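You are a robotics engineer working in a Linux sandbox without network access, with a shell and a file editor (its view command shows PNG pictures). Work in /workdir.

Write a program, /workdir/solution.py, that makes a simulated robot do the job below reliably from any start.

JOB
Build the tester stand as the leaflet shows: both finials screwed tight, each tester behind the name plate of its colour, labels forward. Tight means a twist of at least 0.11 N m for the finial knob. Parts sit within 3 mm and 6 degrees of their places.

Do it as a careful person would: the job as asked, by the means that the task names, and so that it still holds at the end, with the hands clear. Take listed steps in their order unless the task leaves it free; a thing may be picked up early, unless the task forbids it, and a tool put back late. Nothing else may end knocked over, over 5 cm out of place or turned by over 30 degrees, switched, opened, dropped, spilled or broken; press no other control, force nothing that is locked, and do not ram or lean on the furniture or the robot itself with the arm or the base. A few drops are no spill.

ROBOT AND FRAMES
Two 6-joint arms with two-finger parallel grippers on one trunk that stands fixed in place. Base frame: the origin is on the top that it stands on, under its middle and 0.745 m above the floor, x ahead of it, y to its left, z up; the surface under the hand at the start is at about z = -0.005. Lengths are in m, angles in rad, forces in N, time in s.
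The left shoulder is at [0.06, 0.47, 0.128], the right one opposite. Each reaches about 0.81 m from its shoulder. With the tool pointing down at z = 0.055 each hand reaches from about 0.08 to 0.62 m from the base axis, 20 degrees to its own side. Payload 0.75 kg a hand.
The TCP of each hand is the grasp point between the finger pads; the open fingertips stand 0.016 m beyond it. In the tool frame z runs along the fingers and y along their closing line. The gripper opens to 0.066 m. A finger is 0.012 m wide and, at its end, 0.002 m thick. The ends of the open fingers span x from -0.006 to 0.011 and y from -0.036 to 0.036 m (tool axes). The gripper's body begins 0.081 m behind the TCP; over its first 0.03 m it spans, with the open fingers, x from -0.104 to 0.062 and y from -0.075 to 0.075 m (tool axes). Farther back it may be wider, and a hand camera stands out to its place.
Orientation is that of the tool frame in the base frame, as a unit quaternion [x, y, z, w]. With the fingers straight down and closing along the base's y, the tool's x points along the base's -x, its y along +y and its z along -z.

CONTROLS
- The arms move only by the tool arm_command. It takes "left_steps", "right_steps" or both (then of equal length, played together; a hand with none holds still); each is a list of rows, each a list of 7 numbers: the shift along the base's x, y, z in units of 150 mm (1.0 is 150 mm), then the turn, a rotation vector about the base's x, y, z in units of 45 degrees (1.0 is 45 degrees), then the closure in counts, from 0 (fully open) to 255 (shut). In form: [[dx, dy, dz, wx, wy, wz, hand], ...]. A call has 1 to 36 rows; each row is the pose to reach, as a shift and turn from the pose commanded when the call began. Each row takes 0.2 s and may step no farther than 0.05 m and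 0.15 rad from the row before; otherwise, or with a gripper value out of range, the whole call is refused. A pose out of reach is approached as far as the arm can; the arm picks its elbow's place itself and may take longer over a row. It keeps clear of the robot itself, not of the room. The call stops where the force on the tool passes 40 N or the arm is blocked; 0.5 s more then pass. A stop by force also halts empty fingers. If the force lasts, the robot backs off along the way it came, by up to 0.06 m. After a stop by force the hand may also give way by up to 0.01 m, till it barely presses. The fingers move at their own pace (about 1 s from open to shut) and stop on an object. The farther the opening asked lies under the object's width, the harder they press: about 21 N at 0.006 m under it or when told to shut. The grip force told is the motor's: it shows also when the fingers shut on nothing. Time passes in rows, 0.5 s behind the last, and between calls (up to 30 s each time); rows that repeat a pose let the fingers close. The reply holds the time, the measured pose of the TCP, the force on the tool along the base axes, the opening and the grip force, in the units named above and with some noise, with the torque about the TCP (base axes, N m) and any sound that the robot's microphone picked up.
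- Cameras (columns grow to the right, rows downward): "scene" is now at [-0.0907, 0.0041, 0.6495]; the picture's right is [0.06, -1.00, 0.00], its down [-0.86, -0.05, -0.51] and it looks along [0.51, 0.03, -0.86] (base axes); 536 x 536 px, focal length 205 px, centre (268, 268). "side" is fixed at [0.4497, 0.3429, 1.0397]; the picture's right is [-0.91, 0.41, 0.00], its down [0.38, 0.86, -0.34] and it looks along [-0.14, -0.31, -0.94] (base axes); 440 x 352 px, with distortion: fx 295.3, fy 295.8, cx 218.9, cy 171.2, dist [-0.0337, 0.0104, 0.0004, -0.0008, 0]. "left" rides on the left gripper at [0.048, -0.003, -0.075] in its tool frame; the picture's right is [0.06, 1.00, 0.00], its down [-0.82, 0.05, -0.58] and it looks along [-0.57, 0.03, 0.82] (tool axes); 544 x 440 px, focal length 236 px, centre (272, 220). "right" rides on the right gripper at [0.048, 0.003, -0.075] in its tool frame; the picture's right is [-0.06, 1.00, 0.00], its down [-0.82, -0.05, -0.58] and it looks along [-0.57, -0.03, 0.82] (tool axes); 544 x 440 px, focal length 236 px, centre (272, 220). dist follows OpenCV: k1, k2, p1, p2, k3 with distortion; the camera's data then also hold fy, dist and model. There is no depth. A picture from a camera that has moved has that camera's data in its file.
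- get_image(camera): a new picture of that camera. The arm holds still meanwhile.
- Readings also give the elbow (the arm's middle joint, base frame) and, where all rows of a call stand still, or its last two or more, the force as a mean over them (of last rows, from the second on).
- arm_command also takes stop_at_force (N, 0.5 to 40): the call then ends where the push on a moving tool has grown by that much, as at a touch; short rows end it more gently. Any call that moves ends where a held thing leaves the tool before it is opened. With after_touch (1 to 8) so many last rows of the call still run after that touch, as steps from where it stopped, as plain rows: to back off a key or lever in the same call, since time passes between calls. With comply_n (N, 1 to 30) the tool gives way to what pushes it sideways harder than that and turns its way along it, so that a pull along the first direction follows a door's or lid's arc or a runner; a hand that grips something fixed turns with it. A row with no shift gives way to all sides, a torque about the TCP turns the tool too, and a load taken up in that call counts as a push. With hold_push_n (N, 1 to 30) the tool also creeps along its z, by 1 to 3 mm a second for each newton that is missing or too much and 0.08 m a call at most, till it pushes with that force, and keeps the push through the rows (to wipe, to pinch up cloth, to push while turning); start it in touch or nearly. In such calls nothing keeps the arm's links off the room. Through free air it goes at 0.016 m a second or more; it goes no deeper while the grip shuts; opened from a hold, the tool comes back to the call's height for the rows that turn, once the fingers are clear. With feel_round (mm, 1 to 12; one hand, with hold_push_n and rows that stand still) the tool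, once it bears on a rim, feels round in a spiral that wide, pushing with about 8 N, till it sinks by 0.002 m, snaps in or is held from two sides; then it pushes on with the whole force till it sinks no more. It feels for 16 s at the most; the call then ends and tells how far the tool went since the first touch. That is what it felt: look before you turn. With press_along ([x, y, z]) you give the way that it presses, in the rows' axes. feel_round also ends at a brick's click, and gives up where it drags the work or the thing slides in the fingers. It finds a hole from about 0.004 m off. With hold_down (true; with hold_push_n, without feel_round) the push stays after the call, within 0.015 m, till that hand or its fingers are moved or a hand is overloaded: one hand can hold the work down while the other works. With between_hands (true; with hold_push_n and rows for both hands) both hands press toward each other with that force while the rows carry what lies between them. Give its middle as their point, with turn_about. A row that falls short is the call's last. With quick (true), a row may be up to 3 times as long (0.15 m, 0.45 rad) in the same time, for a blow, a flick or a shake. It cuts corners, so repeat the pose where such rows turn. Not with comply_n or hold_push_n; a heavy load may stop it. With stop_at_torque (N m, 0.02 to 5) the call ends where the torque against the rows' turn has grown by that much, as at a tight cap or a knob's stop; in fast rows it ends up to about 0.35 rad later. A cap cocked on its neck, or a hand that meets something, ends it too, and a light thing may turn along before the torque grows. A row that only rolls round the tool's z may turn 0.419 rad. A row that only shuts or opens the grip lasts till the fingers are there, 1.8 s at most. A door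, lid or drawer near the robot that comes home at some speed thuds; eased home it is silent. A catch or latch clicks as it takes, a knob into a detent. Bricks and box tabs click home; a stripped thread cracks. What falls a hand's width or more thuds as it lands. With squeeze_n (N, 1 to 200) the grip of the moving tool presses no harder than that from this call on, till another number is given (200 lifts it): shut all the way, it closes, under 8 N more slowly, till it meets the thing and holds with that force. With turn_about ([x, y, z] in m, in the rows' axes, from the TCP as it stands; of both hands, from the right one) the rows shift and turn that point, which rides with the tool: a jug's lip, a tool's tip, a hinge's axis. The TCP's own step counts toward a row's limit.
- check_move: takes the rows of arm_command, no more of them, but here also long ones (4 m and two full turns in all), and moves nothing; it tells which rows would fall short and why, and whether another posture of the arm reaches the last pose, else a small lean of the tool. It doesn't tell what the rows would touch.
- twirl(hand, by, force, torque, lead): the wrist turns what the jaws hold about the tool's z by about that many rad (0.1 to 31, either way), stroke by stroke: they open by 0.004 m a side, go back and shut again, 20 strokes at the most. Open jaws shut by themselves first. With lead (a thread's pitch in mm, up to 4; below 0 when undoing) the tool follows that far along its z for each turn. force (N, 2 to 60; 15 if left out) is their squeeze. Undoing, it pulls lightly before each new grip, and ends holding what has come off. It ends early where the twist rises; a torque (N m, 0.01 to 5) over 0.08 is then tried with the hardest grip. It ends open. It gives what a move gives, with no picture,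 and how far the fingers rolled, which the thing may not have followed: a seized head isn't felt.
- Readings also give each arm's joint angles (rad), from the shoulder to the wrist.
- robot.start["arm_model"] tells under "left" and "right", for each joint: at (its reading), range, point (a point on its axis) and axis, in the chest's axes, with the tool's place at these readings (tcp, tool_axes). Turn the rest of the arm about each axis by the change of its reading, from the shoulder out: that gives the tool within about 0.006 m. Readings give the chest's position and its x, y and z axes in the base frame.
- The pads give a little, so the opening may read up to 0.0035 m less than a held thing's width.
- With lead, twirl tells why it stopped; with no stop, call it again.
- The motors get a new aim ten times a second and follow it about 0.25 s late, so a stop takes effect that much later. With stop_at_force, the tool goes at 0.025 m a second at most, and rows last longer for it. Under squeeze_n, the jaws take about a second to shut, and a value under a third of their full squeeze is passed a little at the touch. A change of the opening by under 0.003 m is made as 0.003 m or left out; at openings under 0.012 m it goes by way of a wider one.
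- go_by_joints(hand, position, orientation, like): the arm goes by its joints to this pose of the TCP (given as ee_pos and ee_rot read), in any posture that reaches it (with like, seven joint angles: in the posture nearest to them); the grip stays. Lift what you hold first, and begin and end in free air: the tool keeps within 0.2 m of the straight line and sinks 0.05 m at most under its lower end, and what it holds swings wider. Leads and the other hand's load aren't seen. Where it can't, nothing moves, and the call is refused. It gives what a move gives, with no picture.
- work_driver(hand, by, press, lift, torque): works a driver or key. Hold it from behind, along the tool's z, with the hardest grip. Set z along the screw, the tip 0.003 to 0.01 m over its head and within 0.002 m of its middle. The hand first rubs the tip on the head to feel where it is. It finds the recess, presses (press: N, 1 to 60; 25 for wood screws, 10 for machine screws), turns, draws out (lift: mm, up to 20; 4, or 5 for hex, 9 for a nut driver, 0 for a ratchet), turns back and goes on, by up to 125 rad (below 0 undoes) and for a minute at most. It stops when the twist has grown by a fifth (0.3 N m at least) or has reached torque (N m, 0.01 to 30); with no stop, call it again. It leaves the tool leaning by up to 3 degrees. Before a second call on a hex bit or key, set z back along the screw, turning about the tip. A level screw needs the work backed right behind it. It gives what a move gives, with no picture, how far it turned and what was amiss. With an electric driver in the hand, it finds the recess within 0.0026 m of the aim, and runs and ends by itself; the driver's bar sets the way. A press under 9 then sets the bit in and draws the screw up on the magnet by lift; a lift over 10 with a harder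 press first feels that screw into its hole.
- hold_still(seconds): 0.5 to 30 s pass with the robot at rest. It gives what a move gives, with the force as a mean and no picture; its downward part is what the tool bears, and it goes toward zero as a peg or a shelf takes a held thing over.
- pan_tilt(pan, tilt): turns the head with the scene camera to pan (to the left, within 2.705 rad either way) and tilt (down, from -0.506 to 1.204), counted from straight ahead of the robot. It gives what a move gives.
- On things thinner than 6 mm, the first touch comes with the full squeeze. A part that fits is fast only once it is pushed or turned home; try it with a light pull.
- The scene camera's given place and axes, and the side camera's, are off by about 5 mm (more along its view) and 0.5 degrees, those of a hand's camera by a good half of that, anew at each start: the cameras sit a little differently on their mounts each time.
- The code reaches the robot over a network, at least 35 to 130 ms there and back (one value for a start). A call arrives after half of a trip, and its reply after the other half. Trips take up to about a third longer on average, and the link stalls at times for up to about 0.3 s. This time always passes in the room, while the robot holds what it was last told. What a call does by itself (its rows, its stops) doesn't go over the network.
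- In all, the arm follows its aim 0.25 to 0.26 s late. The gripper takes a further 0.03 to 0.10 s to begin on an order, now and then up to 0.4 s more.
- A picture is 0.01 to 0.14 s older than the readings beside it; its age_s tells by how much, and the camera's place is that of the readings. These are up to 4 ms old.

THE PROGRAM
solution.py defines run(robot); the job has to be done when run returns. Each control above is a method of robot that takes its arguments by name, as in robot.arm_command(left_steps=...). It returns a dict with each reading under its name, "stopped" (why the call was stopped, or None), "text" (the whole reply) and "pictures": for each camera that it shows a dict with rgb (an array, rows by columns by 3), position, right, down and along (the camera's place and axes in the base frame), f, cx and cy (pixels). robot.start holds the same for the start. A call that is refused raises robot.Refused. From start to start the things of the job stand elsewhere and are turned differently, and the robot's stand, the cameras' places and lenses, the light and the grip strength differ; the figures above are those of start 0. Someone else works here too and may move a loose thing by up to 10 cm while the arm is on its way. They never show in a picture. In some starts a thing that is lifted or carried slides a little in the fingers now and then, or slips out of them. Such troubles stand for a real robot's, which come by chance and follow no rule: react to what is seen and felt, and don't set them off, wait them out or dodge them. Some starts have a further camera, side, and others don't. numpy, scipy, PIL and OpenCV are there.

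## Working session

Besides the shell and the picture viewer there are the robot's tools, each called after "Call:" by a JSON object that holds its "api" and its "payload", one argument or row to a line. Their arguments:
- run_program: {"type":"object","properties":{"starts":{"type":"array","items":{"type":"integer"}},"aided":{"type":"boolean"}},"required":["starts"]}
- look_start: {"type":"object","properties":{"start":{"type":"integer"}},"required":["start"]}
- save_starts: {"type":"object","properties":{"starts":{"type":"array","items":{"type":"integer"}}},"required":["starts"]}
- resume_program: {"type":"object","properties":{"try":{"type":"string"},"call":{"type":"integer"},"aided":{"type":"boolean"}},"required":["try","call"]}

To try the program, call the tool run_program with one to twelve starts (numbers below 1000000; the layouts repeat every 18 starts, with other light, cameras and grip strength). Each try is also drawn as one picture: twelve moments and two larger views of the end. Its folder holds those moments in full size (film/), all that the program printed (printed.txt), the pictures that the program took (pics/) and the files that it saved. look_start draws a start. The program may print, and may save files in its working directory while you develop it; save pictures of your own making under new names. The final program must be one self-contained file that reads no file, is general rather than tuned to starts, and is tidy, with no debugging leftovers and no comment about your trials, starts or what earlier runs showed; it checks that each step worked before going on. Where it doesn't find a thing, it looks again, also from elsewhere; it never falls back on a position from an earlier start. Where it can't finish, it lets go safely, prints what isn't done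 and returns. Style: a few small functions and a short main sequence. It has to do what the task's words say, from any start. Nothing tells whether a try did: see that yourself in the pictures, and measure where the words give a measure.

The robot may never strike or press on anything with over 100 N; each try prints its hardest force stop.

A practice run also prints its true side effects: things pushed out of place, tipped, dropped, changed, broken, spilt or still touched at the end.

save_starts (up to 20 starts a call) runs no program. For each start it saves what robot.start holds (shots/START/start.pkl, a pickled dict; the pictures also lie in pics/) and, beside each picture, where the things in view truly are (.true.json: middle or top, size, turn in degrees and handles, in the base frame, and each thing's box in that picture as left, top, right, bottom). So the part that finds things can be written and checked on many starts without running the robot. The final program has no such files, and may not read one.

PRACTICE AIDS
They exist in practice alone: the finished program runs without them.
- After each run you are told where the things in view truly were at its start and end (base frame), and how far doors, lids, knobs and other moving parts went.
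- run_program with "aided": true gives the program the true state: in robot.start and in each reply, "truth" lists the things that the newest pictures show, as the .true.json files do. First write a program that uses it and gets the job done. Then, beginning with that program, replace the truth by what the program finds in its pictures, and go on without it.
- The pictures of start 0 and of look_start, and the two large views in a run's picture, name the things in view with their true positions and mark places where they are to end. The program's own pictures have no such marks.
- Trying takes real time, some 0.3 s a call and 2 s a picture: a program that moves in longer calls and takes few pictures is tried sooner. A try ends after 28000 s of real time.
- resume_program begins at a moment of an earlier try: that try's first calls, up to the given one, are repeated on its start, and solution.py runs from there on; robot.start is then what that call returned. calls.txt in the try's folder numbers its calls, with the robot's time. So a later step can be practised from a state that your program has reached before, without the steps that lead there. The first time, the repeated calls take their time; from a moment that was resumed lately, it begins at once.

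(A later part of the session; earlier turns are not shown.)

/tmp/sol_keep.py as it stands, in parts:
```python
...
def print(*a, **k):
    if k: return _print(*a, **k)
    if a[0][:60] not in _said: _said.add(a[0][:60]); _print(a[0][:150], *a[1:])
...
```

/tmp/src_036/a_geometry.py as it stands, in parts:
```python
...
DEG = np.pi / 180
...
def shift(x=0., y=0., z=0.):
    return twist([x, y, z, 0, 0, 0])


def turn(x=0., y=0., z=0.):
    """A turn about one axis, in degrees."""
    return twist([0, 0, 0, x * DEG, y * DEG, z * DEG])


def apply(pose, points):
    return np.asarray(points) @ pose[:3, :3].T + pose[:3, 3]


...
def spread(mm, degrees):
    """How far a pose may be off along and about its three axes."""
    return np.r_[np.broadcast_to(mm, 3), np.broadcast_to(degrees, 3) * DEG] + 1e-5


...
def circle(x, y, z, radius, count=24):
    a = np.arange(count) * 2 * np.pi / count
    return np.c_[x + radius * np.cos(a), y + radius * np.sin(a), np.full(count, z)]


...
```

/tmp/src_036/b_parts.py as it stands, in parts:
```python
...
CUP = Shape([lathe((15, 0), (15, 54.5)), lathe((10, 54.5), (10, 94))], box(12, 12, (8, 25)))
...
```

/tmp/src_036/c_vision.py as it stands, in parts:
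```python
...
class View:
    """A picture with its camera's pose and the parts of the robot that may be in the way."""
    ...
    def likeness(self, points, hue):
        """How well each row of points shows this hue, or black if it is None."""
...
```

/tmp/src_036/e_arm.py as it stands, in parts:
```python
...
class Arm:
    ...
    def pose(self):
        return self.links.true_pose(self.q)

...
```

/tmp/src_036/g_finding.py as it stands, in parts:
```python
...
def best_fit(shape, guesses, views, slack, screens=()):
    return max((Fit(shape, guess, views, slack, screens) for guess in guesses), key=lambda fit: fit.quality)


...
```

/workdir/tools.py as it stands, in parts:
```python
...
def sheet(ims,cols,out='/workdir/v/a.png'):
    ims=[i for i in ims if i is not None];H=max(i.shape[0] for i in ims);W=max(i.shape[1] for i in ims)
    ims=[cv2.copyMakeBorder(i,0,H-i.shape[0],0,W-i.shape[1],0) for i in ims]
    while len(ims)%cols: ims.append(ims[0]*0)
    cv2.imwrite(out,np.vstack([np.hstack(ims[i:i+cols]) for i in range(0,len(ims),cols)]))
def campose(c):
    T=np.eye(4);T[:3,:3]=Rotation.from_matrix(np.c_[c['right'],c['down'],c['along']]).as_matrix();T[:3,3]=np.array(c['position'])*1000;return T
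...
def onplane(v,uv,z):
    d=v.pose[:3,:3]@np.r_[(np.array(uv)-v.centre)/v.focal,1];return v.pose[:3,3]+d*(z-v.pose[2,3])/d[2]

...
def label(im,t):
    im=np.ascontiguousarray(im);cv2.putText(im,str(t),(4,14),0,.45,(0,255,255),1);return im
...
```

View /workdir/v/a.png

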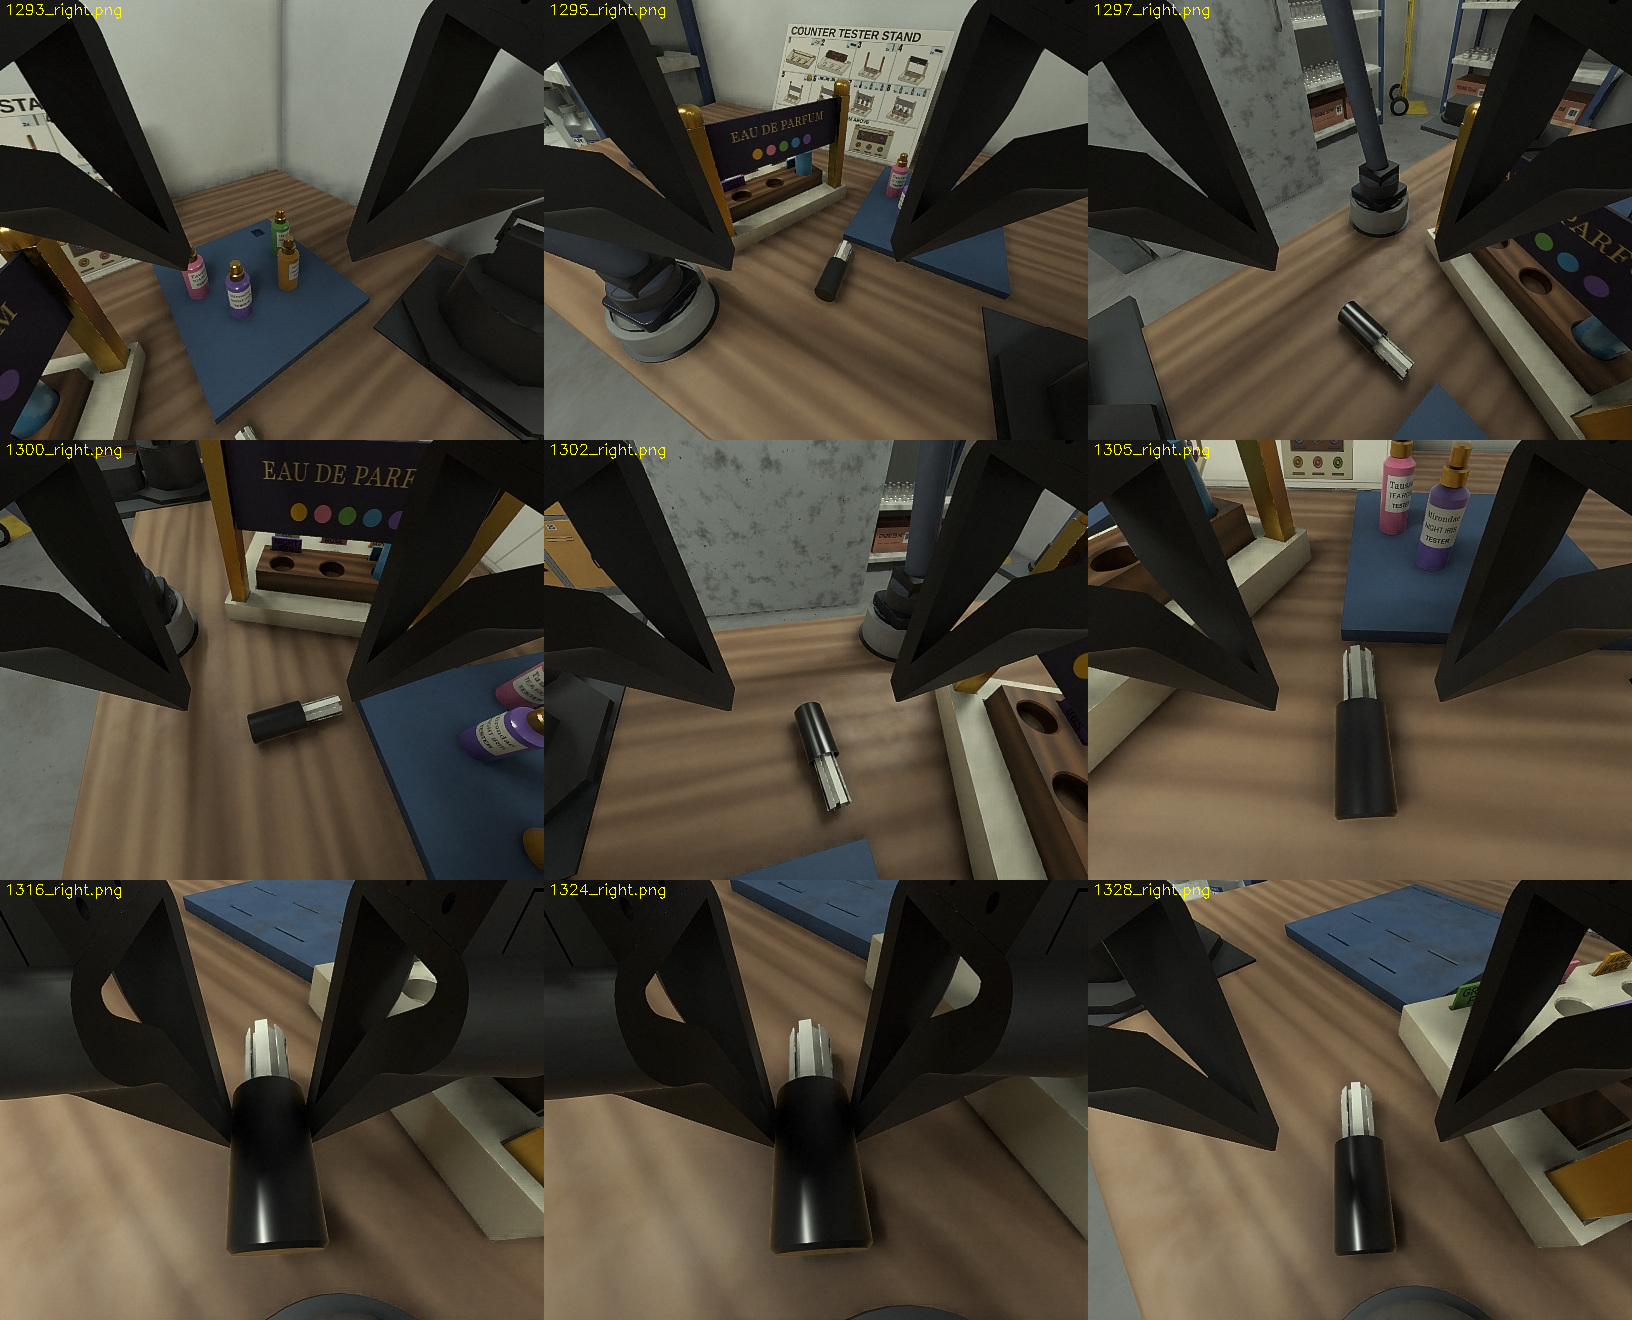

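```bash
cd /workdir && cat src/g_finding.py; sed -n 1,60p src/b_parts.py
```

```text
# ---------------------------------------------------------------- finding things

LEAST_SCORE, SURE_SCORE = 0.33, 0.5


def best_fit(shape, guesses, views, slack, screens=()):
    return max((Fit(shape, guess, views, slack, screens) for guess in guesses), key=lambda fit: fit.quality)


def find_large(shape, view, around, reach, angles, height_slack=0.):
    """The best fit of an upright shape within reach of a point."""
    poses, shifts = [shift(*around) @ turn(z=angle) for angle in angles], grid(reach, 6)
    scores = sweep(shape, poses, shifts, [view], 0.7, 200)
    guesses = [shift(*shifts[scores[i].argmax()]) @ poses[i] for i in np.argsort(-scores.max(1))[:6]]
    return best_fit(shape, guesses, [view], spread([4, 4, height_slack], [0, 0, 2]))


def surface_height(cell, points, *but):
    """Height of the table, mat, plinth or riser that would bear a thing at each point."""
    height = np.full(len(points), cell.table)
    for shape, pose in cell.solids(*but):
        if shape in (PLINTH, RISER, *MATS.values()):
            over = shape.distance(apply(inv(pose), points) * [1, 1, 0] + shape.middle) < 6
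            height[over] = np.maximum(height[over], pose[2, 3] + 2 * shape.middle[2])
    return height


def resting(shape, attitude):
    """The pose in which a shape rests on the origin in this attitude."""
    x, y, _ = apply(attitude, shape.middle)
    return shift(-x, -y, -apply(attitude, shape.points)[:, 2].min()) @ attitude


def attitudes(shape, step):
    """The ways in which a shape can stand, and those in which it can lie."""
    headings = [turn(z=angle) for angle in range(0, 360, step)]
    standing = {TESTER: [turn()], CUP: [turn()], FINIAL: [turn(), turn(x=180)], RISER: headings,
                POST: headings[:180 // step], PLATE: headings[:180 // step]}
    rolls = (90,) if shape in ROUND else {POST: (0, 90), HEADER: ()}.get(shape, (0,))
    return standing.get(shape, []), [level @ turn(x=-90) @ turn(z=roll) for level, roll in product(headings, rolls)]


def looseness(shape, pose, is_sunk):
    """The slack of a thing in a slot, or of one that slides and swivels but hardly tilts."""
    if is_sunk:
        return spread([2.5, 2.5, 4], 0) if shape is FINIAL else spread([1.5, 1.5, 0.5], [1, 1, 0.7])
    up = abs(pose[2, :3])
    return spread(2.5 - 1.5 * up, (1 + 3 * up) * [1, 1, shape not in ROUND])


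def likely_poses(cell, thing, poses, views):
    """The four shifts of these poses over the table that the views bear out best."""
    step, blur = (3, 0.7) if thing.shape.radius < 30 else (4, 1.5)
    found = []
    for tile in grid((288, 528), 96) + (320, -20, 0):
        shifts = tile + grid(48, step)
        shifts[:, 2] = surface_height(cell, shifts, thing)
        scores = sweep(thing.shape, poses, shifts, views, blur, 40, cell.solids(thing), [thing.hue])
        found.append(np.c_[scores.max(0), scores.argmax(0), shifts])
    found = np.vstack(found)
    for _ in range(4):
        best = found[found[:, 0].argmax()]
        yield shift(*best[2:]) @ poses[int(best[1])]
        found = found[norm(found[:, 2:4] - best[2:4], axis=1) > 20]


def showing(cell, thing, pose, views):
    """The nearest views that would show the thing at this pose."""
    core = apply(pose, thing.shape.core)
    views = [view for view in views if view.sees(core, cell.solids(thing)).mean() > 0.4]
    far = {view: norm(view.pose[:3, 3] - core[0]) for view in views}
    views.sort(key=far.get)
    return views[:2] + [view for view in views[2:6] if far[view] < 1.35 * far[views[1]]]


def hole_evidence(pose, views):
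    """How far the views bear out that a finial's dark hole lies where this pose has it."""
    darkness = []
    for view in views:
        if unit(apply(inv(pose), view.pose[:3, 3]))[2] < -0.45:
            hole, face = sample(view.tone, view.project(apply(pose, [circle(0, 0, 0, r) for r in (1.3, 7)]))).mean(2)
            darkness.append(np.clip(np.percentile(face, 10) - np.median(hole) - 0.1, -0.15, 0.2))
    return np.mean(darkness or [0 if is_upright(pose) else -0.02])


def name_evidence(pose, views):
    """How far the views bear out that a lying plate's top is lettered and its foot blank."""
    bands = apply(pose, [grid((14, 3), 1.5)[:, [0, 2, 1]] + (0, 0, z) for z in (22, 5)])
    darkness = [np.diff(sample(view.tone, view.project(bands)).mean((1, 2))) for view in views]
    return np.clip(np.mean(darkness or [0]), -0.15, 0.1) * (not is_upright(pose))


def confirm(cell, thing, guesses, views, is_sunk=False, least=LEAST_SCORE):
    """Takes the guess for the thing's pose at which outline and colour fit best. Gives its score, or 0."""
    best, shape, others = 0, thing.shape, cell.solids(thing)
    evidence = {FINIAL: hole_evidence, PLATE: name_evidence}.get(shape, lambda *_: 0)
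    for guess in guesses:
        near, pivot = showing(cell, thing, guess, views), guess if is_sunk else guess @ shift(*shape.middle)
        fit = Fit(shape, guess, near, looseness(shape, guess, is_sunk), others, pivot)
        colour = sum(view.likeness(apply(fit.pose, [shape.core]), thing.hue)[0] for view in near) / (len(near) + 0.1)
        score = (fit.quality + evidence(fit.pose, near)) * min(1, colour / 0.35)
        is_free = all(other.distance(apply(inv(at) @ fit.pose, [shape.middle])) > -3 for other, at in others)
        log("   ", thing.name, "colour %.2f q %.2f score %.2f" % (colour, fit.quality, score * is_free), len(near), fit.pose[:3, 3], fit.pose[2, 2].round(2))  # LOG
        if is_free and score > max(best, least):
            best, thing.pose = score, fit.pose
    return best


def lookalikes(cell, thing):
    """The poses that are easily mistaken for the one that a loose thing is thought to have."""
    x, y, z = apply(thing.pose, thing.shape.middle)
    if thing.shape is FINIAL:
        ways_up = product(set(surface_height(cell, circle(x, y, 0, 12), thing)), sum(attitudes(FINIAL, 20), []))
        return [shift(x, y, floor) @ resting(FINIAL, attitude) for floor, attitude in ways_up]
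    reversed_pose = shift(x, y, z) @ turn(z=180) @ shift(-x, -y, -z) @ thing.pose
    return [reversed_pose] if thing.shape is RISER or not is_upright(thing.pose) else []


def recognise(cell, thing, views, margin=0.06):
    """Confirms a thing where it is thought to be, whichever way round it is there. Gives its score, or 0."""
    others = [] if thing.sunk else lookalikes(cell, thing)
    score = confirm(cell, thing, [thing.pose], views, thing.sunk, LEAST_SCORE * (0.8 if thing.sunk else 1))
    score = confirm(cell, thing, others, views, least=max(LEAST_SCORE, score + margin)) or score
    if thing is cell.riser and thing.is_done:
        thing.pose = thing.seat.pose
    if score and thing.shape is TESTER and is_upright(thing.pose):
        thing.pose = thing.pose @ turn(z=read_label(cell, thing, thing.pose, views))
    return score


def find_loose(cell, thing, views, least):
    """Looks all over the table for a thing that stands or lies loose."""
    score = 0
    for group in attitudes(thing.shape, 10):
        if group and (score < SURE_SCORE or thing.last_pose is not None):
            guesses = likely_poses(cell, thing, [resting(thing.shape, one) for one in group], views)
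            score = confirm(cell, thing, guesses, views, least=max(score, least)) or score
    if score:
        thing.sunk, thing.holder = 0, None
    return score


def slots(cell, thing):
    """The slots that the trays have for things of this shape."""
    side, places = TRAY_SLOTS.get(thing.shape, ("left", []))
    return [Spot(dict(cell.scenery)[MATS[side]] @ shift(x, y, 14 - SLOT_DEPTH), SLOT_DEPTH, None) for x, y in places]


def find(cell, thing, views):
    """Looks for a thing in the slots of its tray, in its seat and loose. Gives its score, or 0."""
    spots = slots(cell, thing) + ([thing.seat] if thing.base.pose is not None else [])
    score = confirm(cell, thing, [spot.pose for spot in spots], views, is_sunk=True)
    if score:
        _, thing.sunk, thing.holder = min(spots, key=lambda spot: norm(spot.pose - thing.pose))
    may_be_empty_slot = thing.shape is PLATE and not thing.holder and thing.last_pose is not None
    if not score or may_be_empty_slot:
        score = find_loose(cell, thing, views, max(score, LEAST_SCORE)) or score
    return score and max(recognise(cell, thing, views, margin=0), LEAST_SCORE)


def read_label(cell, tester, pose, views):
    """The angle from a tester's front, at this pose, to where the views show its label.

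    The label shows against the glass in those colours that the glass holds back. Its face tells
    roughly where it is and its edges finely; from afar, blur widens it and a small angle counts less.
    """
    angles = np.arange(-180, 180, 1.)
    outward = np.c_[np.sin(angles * DEG), -np.cos(angles * DEG), 0 * angles]
    points = apply(pose, 15 * outward[:, None] + np.outer([20, 57, *range(27, 52, 3)], UP))
    covered = np.cos((angles[:, None] - angles) * DEG) > np.cos(LABEL_SPAN * DEG)
    tint = cv2.cvtColor(np.float32([[[tester.hue, 1, 1]]]), cv2.COLOR_HSV2RGB).ravel()
    score, edges = 0.4 * np.exp(-(angles / 15) ** 2), []
    for view in views:
        eye = apply(inv(pose), view.pose[:3, 3]) - 40 * UP
        facing = (outward * unit(eye * [1, 1, 0] - 15 * outward)).sum(1)
        seen = view.sees(points.reshape(-1, 3), cell.solids(tester)).reshape(len(angles), -1)
        pale = sample(view.tone, view.project(points)) @ ((1 - tint) / sum(1 - tint) - 0.7 * tint / sum(tint))
        rise = np.median(((np.roll(pale, -2, 0) - np.roll(pale, 2, 0)) * seen)[:, 2:], 1)
        face = (np.tanh(5 * (np.median(pale[:, 2:], 1)[:, None] - pale[:, :2])) - 0.25) * seen[:, :2]
        weight, is_clear = np.maximum(facing - 0.5, 0) * norm(eye[:2]) * 1e4 / norm(eye) ** 3, seen.mean(1) > 0.7
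        score += covered @ (weight * is_clear * face.mean(1))
        for side in (1, -1):
            edge, trust, clear = np.roll([side * rise, weight, is_clear], side * LABEL_SPAN, 1)
            score += 45 * trust * np.tanh(5 * edge)
            edges.append((edge, trust * clear, side * (norm(eye) / 200 - 1)))
    best, near, offsets, weights = score.argmax(), np.arange(-10, 11), [0], [1e-3]
    for edge, trust, widening in edges:
        edge = edge.take(best + near, mode="wrap")
        offsets.append(np.average(near, weights=np.maximum(edge - 0.6 * edge.max(), 1e-9)) + widening)
        weights.append(trust[best] * np.tanh(5 * max(edge.max(), 0)))
    angle = angles[best] + np.average(offsets, weights=weights)
    log("label", angles[best], angle.round(1), score.max().round(1))  # LOG
    is_far = all(norm((view.pose - pose)[:3, 3]) > 270 for view in views)
    return angle * (0.6 if is_far and abs(angle) < 8 else 1)


def refit(cell, thing, views, slack, frame=None):
    """A thing's pose by these views, or None if they show too little of it. A seated riser counts as plinth."""
    parts = (thing, cell.riser) if thing is cell.plinth and cell.riser.is_done else (thing,)
    shape = PLINTH_AND_RISER if len(parts) > 1 else thing.shape
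    fit = Fit(shape, thing.pose, views, slack, cell.solids(*parts) + cell.loads(), frame)
    return fit.pose if fit.quality > 0.42 and fit.count > 40 else None


def track(cell, thing, views, slack):
    """Corrects a thing's pose from views that show enough of it."""
    pose = refit(cell, thing, views, slack)
    if pose is not None:
        cell.move(thing, pose)
    return pose is not None


def track_trays(cell, views):
    """Corrects the poses of the trays, which lie loose and may have shifted."""
    for index, (shape, pose) in enumerate(cell.scenery):
        if shape in SLOTTED:
            others = [solid for solid in cell.solids() + cell.loads() if solid[0] is not shape]
            fit = Fit(SLOTTED[shape], level(pose, cell.table), views, spread([4, 4, 1.5], [0, 0, 1]), others)
            if fit.quality > 0.5 and fit.count > 60:
                cell.scenery[index] = shape, fit.pose


def align(cell, view):
    """Corrects a view's camera so that it shows the plinth where that is known to be."""
    pose = refit(cell, cell.plinth, [view], spread(2, 0.3), view.pose)
    if pose is not None:
        view.correct(cell.plinth.pose @ inv(pose) @ view.pose)
    return pose is not None


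# ---------------------------------------------------------------- the parts and the robot's body
# A part's origin is the middle of its foot; its x runs to the right and its front faces -y.

HUES = {"amber": 38, "pink": 335, "green": 112, "blue": 208, "purple": 260}
GOLD, BRASS, WALNUT, BLACK = 43, 40, 20, None
POCKET_DEPTH, SOCKET_DEPTH, GROOVE_DEPTH, SLOT_DEPTH, WELL_DEPTH, STUD_LENGTH = 7, 26, 73, 10, 15, 8
CHAMFER = 1.25


def openings(top, wells, rectangles):
    loops = [circle(x, y, -CHAMFER, 15.6) for x, y in wells]
    loops += [rectangle(x, y, -CHAMFER, *size) for x, y, *size in rectangles]
    return [edge for loop in loops for edge in dark_patch(loop + top)]


PLINTH_OPENINGS = openings((0, 0, 32), [(x, -37) for x in (-75, 0, 75)], [
    *[(x, -72, 41.1, 3.5) for x in (-75, 0, 75)], *[(x, 70, 18.4, 22.4) for x in (-112, 112)], (0, 25, 190.8, 56.8)])
RISER_OPENINGS = [(x, 8) for x in (-64, 0, 64)], [(x, -19.5, 41.1, 3.5) for x in (-64, 64)]
PLINTH = Shape([box(260, 176, (0, 32))], marks=PLINTH_OPENINGS, sunk=CHAMFER)
RISER = Shape([box(190, 56, (0, 36))], box(100, 20, (10, 30)), openings((0, 0, 36), *RISER_OPENINGS), CHAMFER)
PLINTH_AND_RISER = Shape([box(260, 176, (0, 32)), box(190, (-3, 53), (25, 61))], sunk=CHAMFER,
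                         marks=PLINTH_OPENINGS + openings((0, 25, 61), *RISER_OPENINGS))
POST = Shape([box(18, 22, (0, 189)), lathe((2, 189), (2, 197))], box(8, 12, (90, 170)), marks=[
    edge for side in (turn(y=90), turn(z=180) @ turn(y=90))
    for edge in dark_patch(apply(side, rectangle(-152.5, 0, 9, 73, 4)), side[:3, 2])])
HEADER = Shape([box(214, 3, (0, 72))], box(190, 0, (20, 66)))
PLATE = Shape([box(40, 3, (0, 28))], box(33, 0, (14, 25)))
FINIAL = Shape([lathe((11.9, 0), (11.9, 13), (10.25, 16.2), (6.5, 19), (2, 20))], circle(0, 0, 10, 6, 6),
               marks=dark_patch(circle(0, 0, 0, 3, 12)[::-1], (0, 0, -1)))
TESTER = Shape([lathe((15, 0), (15, 60.5), (8, 66)), lathe((9, 66), (9, 77)), lathe((5.9, 77), (5.9, 88))],
               box(14, 14, (12, 56)))
CUP = Shape([lathe((15, 0), (15, 54.5)), lathe((10, 54.5), (10, 94))], box(12, 12, (8, 25)))
ROUND = (FINIAL, TESTER, CUP)
LABEL_SPAN = 70  # degrees from the middle of a tester's label to its edges
MATS = {"left": Shape([box(239, 271, (0, 14))]), "right": Shape([box(238, 260, (0, 14))])}
TRAY_SLOTS = {POST: ("right", [(-75, 100), (75, 100)]), HEADER: ("left", [(0, 106)]),
              PLATE: ("left", [(-72, -41), (0, -41), (72, -41), (-40, -106), (40, -106)])}
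SLOTTED = {mat: Shape([mat.points], sunk=CHAMFER, marks=openings((0, 0, 14), [], [
    (*place, *np.ptp(shape.points, axis=0)[:2] + 0.7)
    for shape, (tray, places) in TRAY_SLOTS.items() for place in places if tray == side])) for side, mat in MATS.items()}
LEAFLET = Shape([apply(turn(x=-30), box(420, 2, (0, 297)))])
TABLE = Shape([box(1216, 792, (-2, 0))])
WALLS = Shape([box((615, 700), 900, (0, 900)), box((-700, -630), 900, (0, 900)), box(1400, (400, 500), (0, 900))])
UNEXPLORED = Shape([box((120, 620), (-400, 400), (0, 200)), box((300, 620), (-560, 0), (0, 200)),
                    box((530, 800), 900, (0, 280))])
POLE = Shape([lathe((50, -20), (50, 55)), np.vstack([circle(15, 0, 40, 28), circle(-110, 0, 650, 28)])])

FINGER = Shape([np.array([(7.7, 0, 16), (7.7, 2, 16), (-3.5, 0, 12), (-3.5, 2, 12), (13, 0, -10), (-10, 0, -12),
                          (-22, 5, -58), (-24, 24, -54), (22, 8, -67), (27, 31, -52), *box(44, (8, 28), (-81, -80))])])
PALM = Shape([box(48, 150, (-104, -81)), box((-104, -20), 46, (-138, -88)), box((20, 62), 26, (-102, -68)),
              box(56, 68, (-215, -100))])
LOWER_LINK = Shape([box((-320, 25), 64, 56)])
UPPER_LINK = Shape([np.vstack([lathe((28, 100), (28, 320)), box((40, 85), 90, (275, 325))])])
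ARM_BASE = Shape([box((-200, 104), 208, (-20, 20)), lathe((90, 20), (90, 90), (60, 160))])
```

```bash
cd /workdir && cat src/c_vision.py; cat src/d_kinematics.py
```

```text
# ---------------------------------------------------------------- pictures

PIXEL_ERROR, MODEL_ERROR = 0.4, 0.3


class View:
    """A picture with its camera's pose and the parts of the robot that may be in the way."""

    def __init__(self, picture, pose, screens=()):
        self.pose, self.screens = pose, list(screens)
        self.focal, self.centre = picture["f"], np.array([picture["cx"], picture["cy"]]) - 0.5
        self.rgb = cv2.GaussianBlur(np.asarray(picture["rgb"], np.float32), (0, 0), 0.7)
        self.size = np.array(self.rgb.shape[1::-1])
        self.tone = np.log(self.rgb + 40)
        dx, dy = (cv2.Sobel(self.tone, -1, *order) / 8 for order in ((1, 0), (0, 1)))
        doubled = np.dstack([(dx * dx - dy * dy).sum(2), (2 * dx * dy).sum(2)])
        doubled /= (dx * dx + dy * dy).sum(2, keepdims=True) + 0.035 ** 2
        self.edge_fields = {blur: cv2.GaussianBlur(doubled, (0, 0), blur) for blur in (0.7, 1.5, 3, 5)}

    def correct(self, pose):
        self.screens = [(shape, pose @ inv(self.pose) @ at) for shape, at in self.screens]
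        self.pose = pose

    def project(self, points):
        local = (points - self.pose[:3, 3]) @ self.pose[:3, :3]
        return local[..., :2] / np.maximum(local[..., 2:], 1e-3) * self.focal + self.centre

    def sees(self, points, screens):
        """Which points lie in the picture and behind none of the (shape, pose) screens."""
        pixels = self.project(points)
        seen = ((pixels > 3) & (pixels < self.size - 4)).all(1)
        points = points + 2.5 * unit(self.pose[:3, 3] - points)
        for shape, pose in self.screens + list(screens):
            back = inv(pose)
            seen[seen] = ~shape.hides(apply(back, self.pose[:3, 3]), apply(back, points[seen]), 1.0)
        return seen

    def colours(self, points):
        """Hue, saturation and brightness at rows of points."""
        return cv2.split(cv2.cvtColor(sample(self.rgb, self.project(points)) / self.arm.white, cv2.COLOR_RGB2HSV))

    def likeness(self, points, hue):
        """How well each row of points shows this hue, or black if it is None."""
        h, s, v = self.colours(points)
        if hue is None:
            return np.clip((0.4 - v) / 0.15, 0, 1).mean(1)
        is_warm = hue in (GOLD, HUES["amber"])  # wood comes close to these hues, but is duller
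        vivid, width = ((s - 0.38) / 0.14, 16) if is_warm else (s / 0.3, 30)
        return (np.clip(vivid, 0, 1) * np.exp(-(((h - hue + 180) % 360 - 180) / width) ** 4)).mean(1)


def sample(image, pixels):
    return cv2.remap(image, pixels.astype(np.float32), None, cv2.INTER_LINEAR)


class Outline:
    """Points along the edges that a view shows of a shape, and how a twist in `frame` moves them."""

    def __init__(self, view, shape, pose, frame=None, screens=None, most=500):
        eye = apply(inv(pose), view.pose[:3, 3])
        a, b, one, other = shape.edges.transpose(1, 0, 2)
        facing = np.array([(unit(eye - a) * normal).sum(1) for normal in (one, other)])
        shown = (facing.prod(0) < 0) | (facing.min(0) > 0.2 * shape.is_mark) & (shape.is_mark | shape.is_sharp)
        a, along = a[shown], (b - a)[shown]
        ends = np.r_[0, np.cumsum(norm(unit(a - eye) - unit(a + along - eye), axis=1) * view.focal + 1e-6)]
        places = np.interp(np.arange(1, ends[-1], max(2.5, ends[-1] / most)), ends, np.arange(len(ends)))
        edge = places.astype(int)
        points = a[edge] + along[edge] * (places - edge)[:, None]
        seen = ~shape.hides(eye, points, -0.2 - shape.sunk)
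        if screens is not None:
            seen &= view.sees(apply(pose, points), screens)
        points, edge = points[seen], edge[seen]
        self.view, self.is_mark = view, shape.is_mark[shown][edge]
        self.points = apply(pose, points)
        self.pixels = view.project(self.points)
        self.tangent = unit(view.project(apply(pose, points + 0.01 * unit(along[edge]))) - self.pixels)
        self.normal = self.tangent[:, ::-1] * [-1, 1]
        if frame is not None:
            local = apply(inv(frame), self.points)
            self.motion = np.array([view.project(apply(frame @ twist(step), local)) - self.pixels
                                    for step in np.eye(6) * 1e-5]) / 1e-5

    def agreement(self, pixels, blur):
        """For each set of pixels, how many of the points lie there on an edge of their direction."""
        x, y = self.normal.T
        field = sample(self.view.edge_fields[blur], pixels)
        return field.reshape(len(pixels), -1) @ np.c_[x * x - y * y, 2 * x * y].ravel().astype(np.float32)

    def measure(self, reach):
        """Per point: its motion across the edge and the offset of the picture's edge, in units of
        their error, and a weight. Errors along an outline are alike, so it counts for few points."""
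        steps = np.arange(-reach - 0.5, reach + 0.6, 0.25)
        line = self.pixels[:, None] + self.normal[:, None] * steps[:, None]
        profile = sum(sample(self.view.tone, line + k * self.tangent[:, None]) for k in (-1, 0, 1)) / 3
        level = np.exp(profile)
        rise = (level[:, 4:] - level[:, :-4]) / level.mean(1, keepdims=True)
        strength = norm(rise, axis=2) * (~self.is_mark[:, None] | (rise.sum(2) > 0))
        steps = steps[2:-2]
        peak = (strength * np.exp(-0.5 * (steps / reach) ** 2)).argmax(1)
        top = strength[np.arange(len(peak)), peak]
        crest = np.maximum(strength - 0.6 * top[:, None], 1e-9) * (abs(steps - steps[peak, None]) < 1.3)
        weight = top ** 2 / (top ** 2 + 0.05 ** 2) * (abs(steps[peak]) < reach) * min(1, 20 / len(peak))
        error = np.hypot(PIXEL_ERROR, MODEL_ERROR * self.view.focal / norm(self.points - self.view.pose[:3, 3], axis=1))
        return ((self.motion * self.normal).sum(2) / error).T, crest @ steps / crest.sum(1) / error, weight


class Fit:
    """The pose near a guess at which a shape's edges match the views.

    `slack` tells how far the guess may be off, along and about the axes of `frame`. `quality`
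    is the share of the visible edges that the pictures bear out.
    """

    def __init__(self, shape, guess, views, slack, screens=(), frame=None):
        self.shape, self.guess, self.views, self.slack, self.screens = shape, guess, views, slack, screens
        self.frame = guess if frame is None else frame
        self.offset, self.information = np.zeros(6), np.zeros((6, 6))
        self.move(0)
        if self.count:
            self.search()
        for reach in (3, 2, 2):
            if self.count:
                self.refine(reach)
        self.quality = sum(o.agreement(o.pixels[None], 0.7)[0] for o in self.outlines) / (self.count + 10)

    def move(self, by):
        self.offset = self.offset + by
        frame = self.frame @ twist(self.offset)
        self.pose = frame @ inv(self.frame) @ self.guess
        outlines = [Outline(view, self.shape, self.pose, frame, self.screens) for view in self.views]
        self.outlines = [outline for outline in outlines if len(outline.pixels)]
        self.count = sum(len(outline.pixels) for outline in self.outlines)

    def search(self):
        """Narrows a cloud of random twists down on ever less blurred edges."""
        blur = max(np.median(norm(o.motion.T * self.slack, axis=(0, 2))) for o in self.outlines) / 2
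        mean, scatter = np.zeros(6), np.eye(6)
        for level in [b for b in (5, 5, 3, 3, 1.5) if b < blur] + [1.5, 0.7]:
            cloud = mean + RNG.normal(size=(1500 if level > 2 else 400, 6)) @ np.linalg.cholesky(scatter).T
            score = sum(o.agreement(o.pixels + np.tensordot(cloud * self.slack, o.motion, 1), level)
                        for o in self.outlines)
            best = cloud[np.argsort(-score * np.exp(-0.01 * (cloud ** 2).sum(1)))[:25]]
            mean, scatter = best[:8].mean(0), 1.5 * np.cov(best.T) + 1e-6 * np.eye(6)
        self.move(mean * self.slack)

    def refine(self, reach):
        motion, offset, weight = map(np.concatenate, zip(*[o.measure(reach) for o in self.outlines]))
        step = np.zeros(6)
        for _ in range(5):
            trust = weight / (1 + ((offset - motion @ step) / (0.6 * reach)) ** 2)
            self.information = motion.T @ (motion * trust[:, None])
            step = np.linalg.solve(self.information + np.diag(self.slack ** -2.),
                                   motion.T @ (offset * trust) - self.offset / self.slack ** 2)
        self.move(step)


def grid(reach, step):
    """Level shifts out to a reach along x and y."""
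    return np.array(list(product(*[np.arange(-far, far + 1, step) for far in np.broadcast_to(reach, 2)], [0.])))


def sweep(shape, poses, shifts, views, blur, most, screens=(), hues=()):
    """How well the views' edges bear out each pose (rows) after each shift (columns)."""
    middles = np.mean([apply(pose, shape.middle) for pose in poses], axis=0) + shifts
    shown = [(view, view.sees(middles, screens)) for view in views]
    shown = sorted(shown, key=lambda entry: -entry[1].mean() / norm(entry[0].pose[:3, 3] - middles.mean(0)))[:6]
    scores = np.zeros((len(poses), len(shifts)))
    for (view, seen), (score, pose) in product(shown, zip(scores, poses)):
        if seen.any():
            outline = Outline(view, shape, shift(*shifts[seen].mean(0)) @ pose, most=most)
            pixels = view.project(outline.points + (shifts[seen] - shifts[seen].mean(0))[:, None])
            colours = [0.2 + view.likeness(apply(pose, shape.core) + shifts[seen, None], hue) for hue in hues]
            score[seen] += np.prod(colours, axis=0) * outline.agreement(pixels, blur) / len(outline.points)
    return scores / (1 + sum(seen for _, seen in shown))


# ---------------------------------------------------------------- kinematics

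UPPER_ARM, FOREARM, HAND_LENGTH = (59.6, 0., 300.), 300., 199.7
JOINT_RANGE = np.array([[-3.05, -1.81, 0.04, -3.05, 0.2, -3.05], [3.05, 1.22, 3.1, 3.05, 2.19, 3.05]])
# Usual sizes of an arm's errors: joint zeros, sag, base place, link lengths, camera mount.
ERROR_SIZES = np.r_[0.03, 0.015, 0.02, [0.05] * 3, [2e-5] * 4, [3.] * 3, [1.] * 2, spread(3, 0.3)]


def pointing(azimuth, tilt, roll=0.):
    """A tool that points down, tilted towards an azimuth. Unrolled, its camera looks that way."""
    return turn(z=azimuth) @ turn(y=180 - tilt) @ turn(z=roll)


class Linkage:
    """An arm's geometry: as its motors read it, and with its calibrated errors."""

    def __init__(self, shoulder):
        self.shoulder = np.array(shoulder, float)
        self.errors = np.zeros(len(ERROR_SIZES))

    def chain(self, q, longer=(0, 0)):
        """Frames of the shoulder, elbow, forearm, wrist and tool."""
        shoulder = shift(*self.shoulder) @ turn(z=q[0] / DEG) @ turn(y=q[1] / DEG)
        elbow = shoulder @ twist([*np.add(UPPER_ARM, [0, 0, longer[0]]), 0, q[2] - np.pi / 2, 0])
        forearm = elbow @ twist([FOREARM + longer[1], 0, 0, q[3], 0, 0])
        wrist = forearm @ turn(y=q[4] / DEG + 90)
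        return shoulder, elbow, forearm, wrist, wrist @ twist([0, 0, HAND_LENGTH, 0, 0, q[5]])

    def read_pose(self, q):
        return self.chain(q)[-1]

    def read_joints(self, pose):
        """The joint angles that read as this pose, elbow up; out of reach, the arm is stretched."""
        x, y, z = apply(pose, [0, 0, -HAND_LENGTH]) - self.shoulder
        upper, span = norm(UPPER_ARM), norm([x, y, z])
        crank = np.arctan2(UPPER_ARM[0], UPPER_ARM[2])
        at_shoulder = np.arccos(np.clip((upper ** 2 + span ** 2 - FOREARM ** 2) / (2 * upper * span), -1, 1))
        bend = np.arccos(np.clip((span ** 2 - upper ** 2 - FOREARM ** 2) / (2 * upper * FOREARM), -1, 1))
        q = [np.arctan2(y, x), np.arctan2(np.hypot(x, y), z) - at_shoulder - crank, bend + crank]
        r = turn(y=90 - (q[1] + q[2]) / DEG) @ turn(z=-q[0] / DEG) @ pose
        return np.r_[q, np.arctan2(r[1, 2], -r[2, 2]), np.arccos(np.clip(r[0, 2], -1, 1)), np.arctan2(r[0, 1], -r[0, 0])]

    def true_pose(self, q):
        zeros, sag, base, longer, _ = np.split(self.errors, [6, 10, 13, 15])
        *joints, tool = self.chain(q)
        arms = [(joint[:2, axis], tool[:2, 3] - joint[:2, 3]) for joint, axis in zip(joints, (1, 1, 0, 1))]
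        levers = [axis[1] * out[0] - axis[0] * out[1] for axis, out in arms]
        return shift(*base) @ self.chain(q + zeros + np.r_[0, sag * levers, 0], longer)[-1]

    def joints_for(self, pose, rounds=3):
        """The joint readings at which the tool truly has this pose."""
        wish = pose
        for _ in range(rounds):
            q = self.read_joints(wish) - self.errors[:6]
            wish = moved(wish, difference(pose, self.true_pose(q)))
        return self.read_joints(wish) - self.errors[:6]

    def allows(self, q, margin=0.):
        """Whether the joints are in range, with the elbow well short of straight."""
        return q[2] > 0.5 + 2 * margin and (q > JOINT_RANGE[0] + margin).all() and (q < JOINT_RANGE[1] - margin).all()
```

```bash
cd /workdir && cat > t75.py <<'E'
from tools import *
def log(*a): pass
d='/workdir/runs/036_start96/pics/'
def rv(n):
    f=glob.glob(d+f'{n}_*.png')[0];j=json.load(open(f[:-4]+'.json'));j['rgb']=cv2.imread(f)[:,:,::-1]
    return View(j,campose(j))
ims=[]
for n in map(int,sys.argv[1:]):
    v=rv(n)
    print(n,v.pose[:3,3])
    ims.append(label(v.rgb[::-1,::-1,::-1].astype('u1'),n))
sheet(ims,3)
E
python3 t75.py 1133 1142 1153 1162 1205 1210 1249 1255 1258
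```

```text
1133 [ 267.3 -190.8  260.6]
1142 [  87.6 -162.2  146.6]
1153 [  87.1 -163.7  121.7]
1162 [  89.7 -163.2   96.2]
1205 [ -37.2 -192.3  209.5]
1210 [ 156.1 -162.5  151.6]
1249 [ 284.6 -324.6  195.2]
1255 [ 200.8 -217.8  240.2]
1258 [ 155.1 -168.1  153. ]
```

View /workdir/v/a.png

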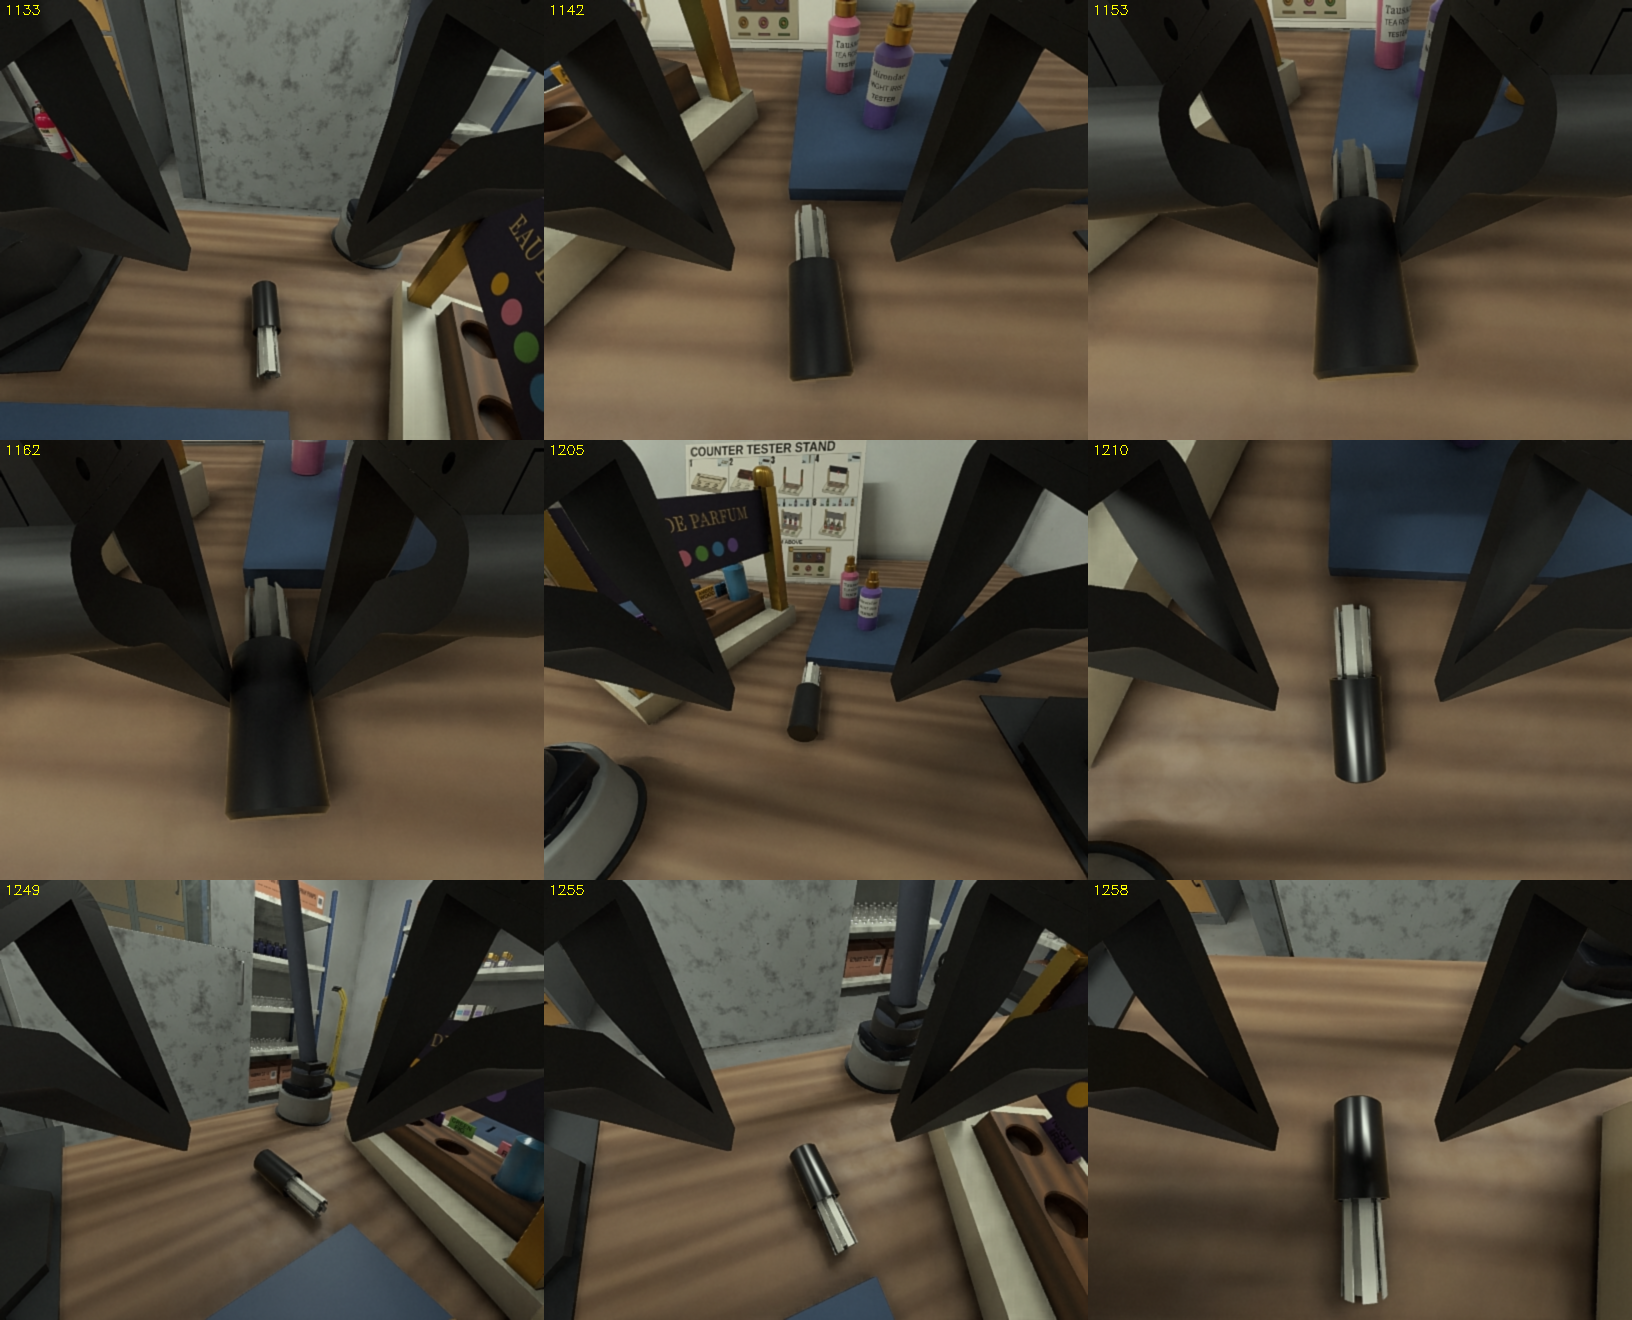

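```bash
cd /workdir && sed -n '/^def circle/,/^def clearance/p' src/a_geometry.py; sed -n '/^def clearance/,$p' src/a_geometry.py; cat > t75.py <<'E'
from tools import *
def log(*a): pass
d='/workdir/runs/036_start96/pics/'
class A: white=np.float32([150,145,125])
def rv(n):
    f=glob.glob(d+f'{n}_*.png')[0];j=json.load(open(f[:-4]+'.json'));j['rgb']=cv2.imread(f)[:,:,::-1]
    v=View(j,campose(j));v.arm=A;return v
ims=[]
for n,foot,top in [(1210,(271,335),(264,168)),(1258,(270,218),(277,420)),(1328,(277,368),(268,206)),(1142,(277,372),(266,208))]:
    v=rv(n)
    a,b=[onplane(v,(543-u,439-w),10) for u,w in (foot,top)]
    g=shift(*a)@turn(z=np.arctan2(*(b-a)[1::-1])/DEG-90)@turn(x=-90)@turn(z=90)
    f=best_fit(CUP,[g]*4,[v],spread([4,4,4],[3,3,.01]))
    print(n,'q',round(f.quality,2),end=' ')
    for core in (CUP.core,np.vstack([circle(0,0,z,11.5,8) for z in (8,25)]),np.vstack([circle(0,0,z,12,5)*[s,1,1] for z,s in ((8,1),(25,-1))]),np.vstack([circle(0,0,z,11,5)*[s,1,1] for z,s in ((8,1),(30,-1))])):
        c=[v.likeness(apply(f.pose@turn(z=r),[core]),None)[0] for r in range(0,90,5)]
        print('| %.2f (%.2f..%.2f)'%(c[0],min(c),max(c)),end=' ')
    print()
E
python3 t75.py
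```

```text
def circle(x, y, z, radius, count=24):
    a = np.arange(count) * 2 * np.pi / count
    return np.c_[x + radius * np.cos(a), y + radius * np.sin(a), np.full(count, z)]


def rectangle(x, y, z, length, width):
    return np.array([(-1, -1, 0), (1, -1, 0), (1, 1, 0), (-1, 1, 0)]) * [length / 2, width / 2, 0] + [x, y, z]


def lathe(*profile):
    return np.vstack([circle(0, 0, z, radius) for radius, z in profile])


def dark_patch(loop, normal=(0, 0, 1)):
    """Edges of a dark patch on a face; the loop runs anticlockwise as seen from outside."""
    return [(a, b, normal, normal) for a, b in zip(loop, np.roll(loop, -1, axis=0))]


class Shape:
    """Convex pieces, marks on them and inner points (`core`) at which the thing's colour shows.

    An edge is two ends and the normals of its two faces.
    """

    def __init__(self, pieces, core=None, marks=(), sunk=0.):
        edges, self.planes, self.core, self.sunk = [], [], core, sunk
        for points in pieces:
            hull = ConvexHull(points)
            self.planes.append(np.unique(hull.equations.round(4), axis=0))
            normals = hull.equations[:, :3]
            for (face, corner), other in np.ndenumerate(hull.neighbors):
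                if face < other and normals[face] @ normals[other] < 0.9999:
                    a, b = points[np.delete(hull.simplices[face], corner)]
                    edges.append((a, b, normals[face], normals[other]))
        self.edges = np.array(edges + list(marks), float)
        self.is_mark = np.arange(len(self.edges)) >= len(edges)
        self.is_sharp = (self.edges[:, 2] * self.edges[:, 3]).sum(1) < 0.3
        points = np.vstack([*pieces] + [np.linspace(a, b, 2 + int(norm(b - a) / 4)) for a, b, *_ in edges])
        self.points = points[np.unique(points // 5, axis=0, return_index=True)[1]]
        self.middle = (points.min(0) + points.max(0)) / 2
        self.radius = norm(points - self.middle, axis=1).max()

    def distance(self, points):
        """Distance of points from the shape (less than the true one off a corner), negative inside."""
        return np.min([(points @ p[:, :3].T + p[:, 3]).max(1) for p in self.planes], axis=0)

    def hides(self, eye, points, swell):
        """Which points the shape, swollen by so much, hides from the eye."""
        hidden = np.zeros(len(points), bool)
        rays = points - eye
        along = np.clip(rays @ (self.middle - eye) / (rays * rays).sum(1), 0, 1)
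        near = norm(eye + rays * along[:, None] - self.middle, axis=1) < self.radius + swell
        for planes in self.planes if near.any() else ():
            rate = rays[near] @ planes[:, :3].T + 1e-9
            meet = (swell - planes[:, :3] @ eye - planes[:, 3]) / rate
            enter, leave = np.where(rate < 0, meet, 0).max(1), np.where(rate > 0, meet, 1).min(1)
            hidden[near] |= enter < leave
        return hidden


def clearance(solids, others, enough):
def clearance(solids, others, enough):
    """The least gap between two lists of (shape, pose), or `enough` if it is wider."""
    for (a, at), (b, bt) in product(solids, others):
        if norm(at[:3, :3] @ a.middle + at[:3, 3] - bt[:3, :3] @ b.middle - bt[:3, 3]) < a.radius + b.radius + enough:
            pose = inv(bt) @ at
            if b.distance(apply(pose, [a.middle]))[0] < a.radius + enough:
                enough = min(enough, b.distance(apply(pose, a.points)).min(), a.distance(apply(inv(pose), b.points)).min())
    return enough
1210 q 0.6 | 0.00 (0.00..0.87) | 0.80 (0.50..0.80) | 0.61 (0.58..0.66) | 0.59 (0.53..0.65) 
1258 q 0.68 | 0.00 (0.00..0.71) | 0.69 (0.50..0.71) | 0.63 (0.56..0.67) | 0.69 (0.59..0.75) 
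1328 q 0.71 | 0.75 (0.75..0.99) | 0.99 (0.82..0.99) | 0.95 (0.80..0.99) | 0.90 (0.80..1.00) 
1142 q 0.67 | 0.91 (0.90..1.00) | 0.99 (0.95..1.00) | 0.99 (0.94..1.00) | 0.98 (0.95..1.00) 
```

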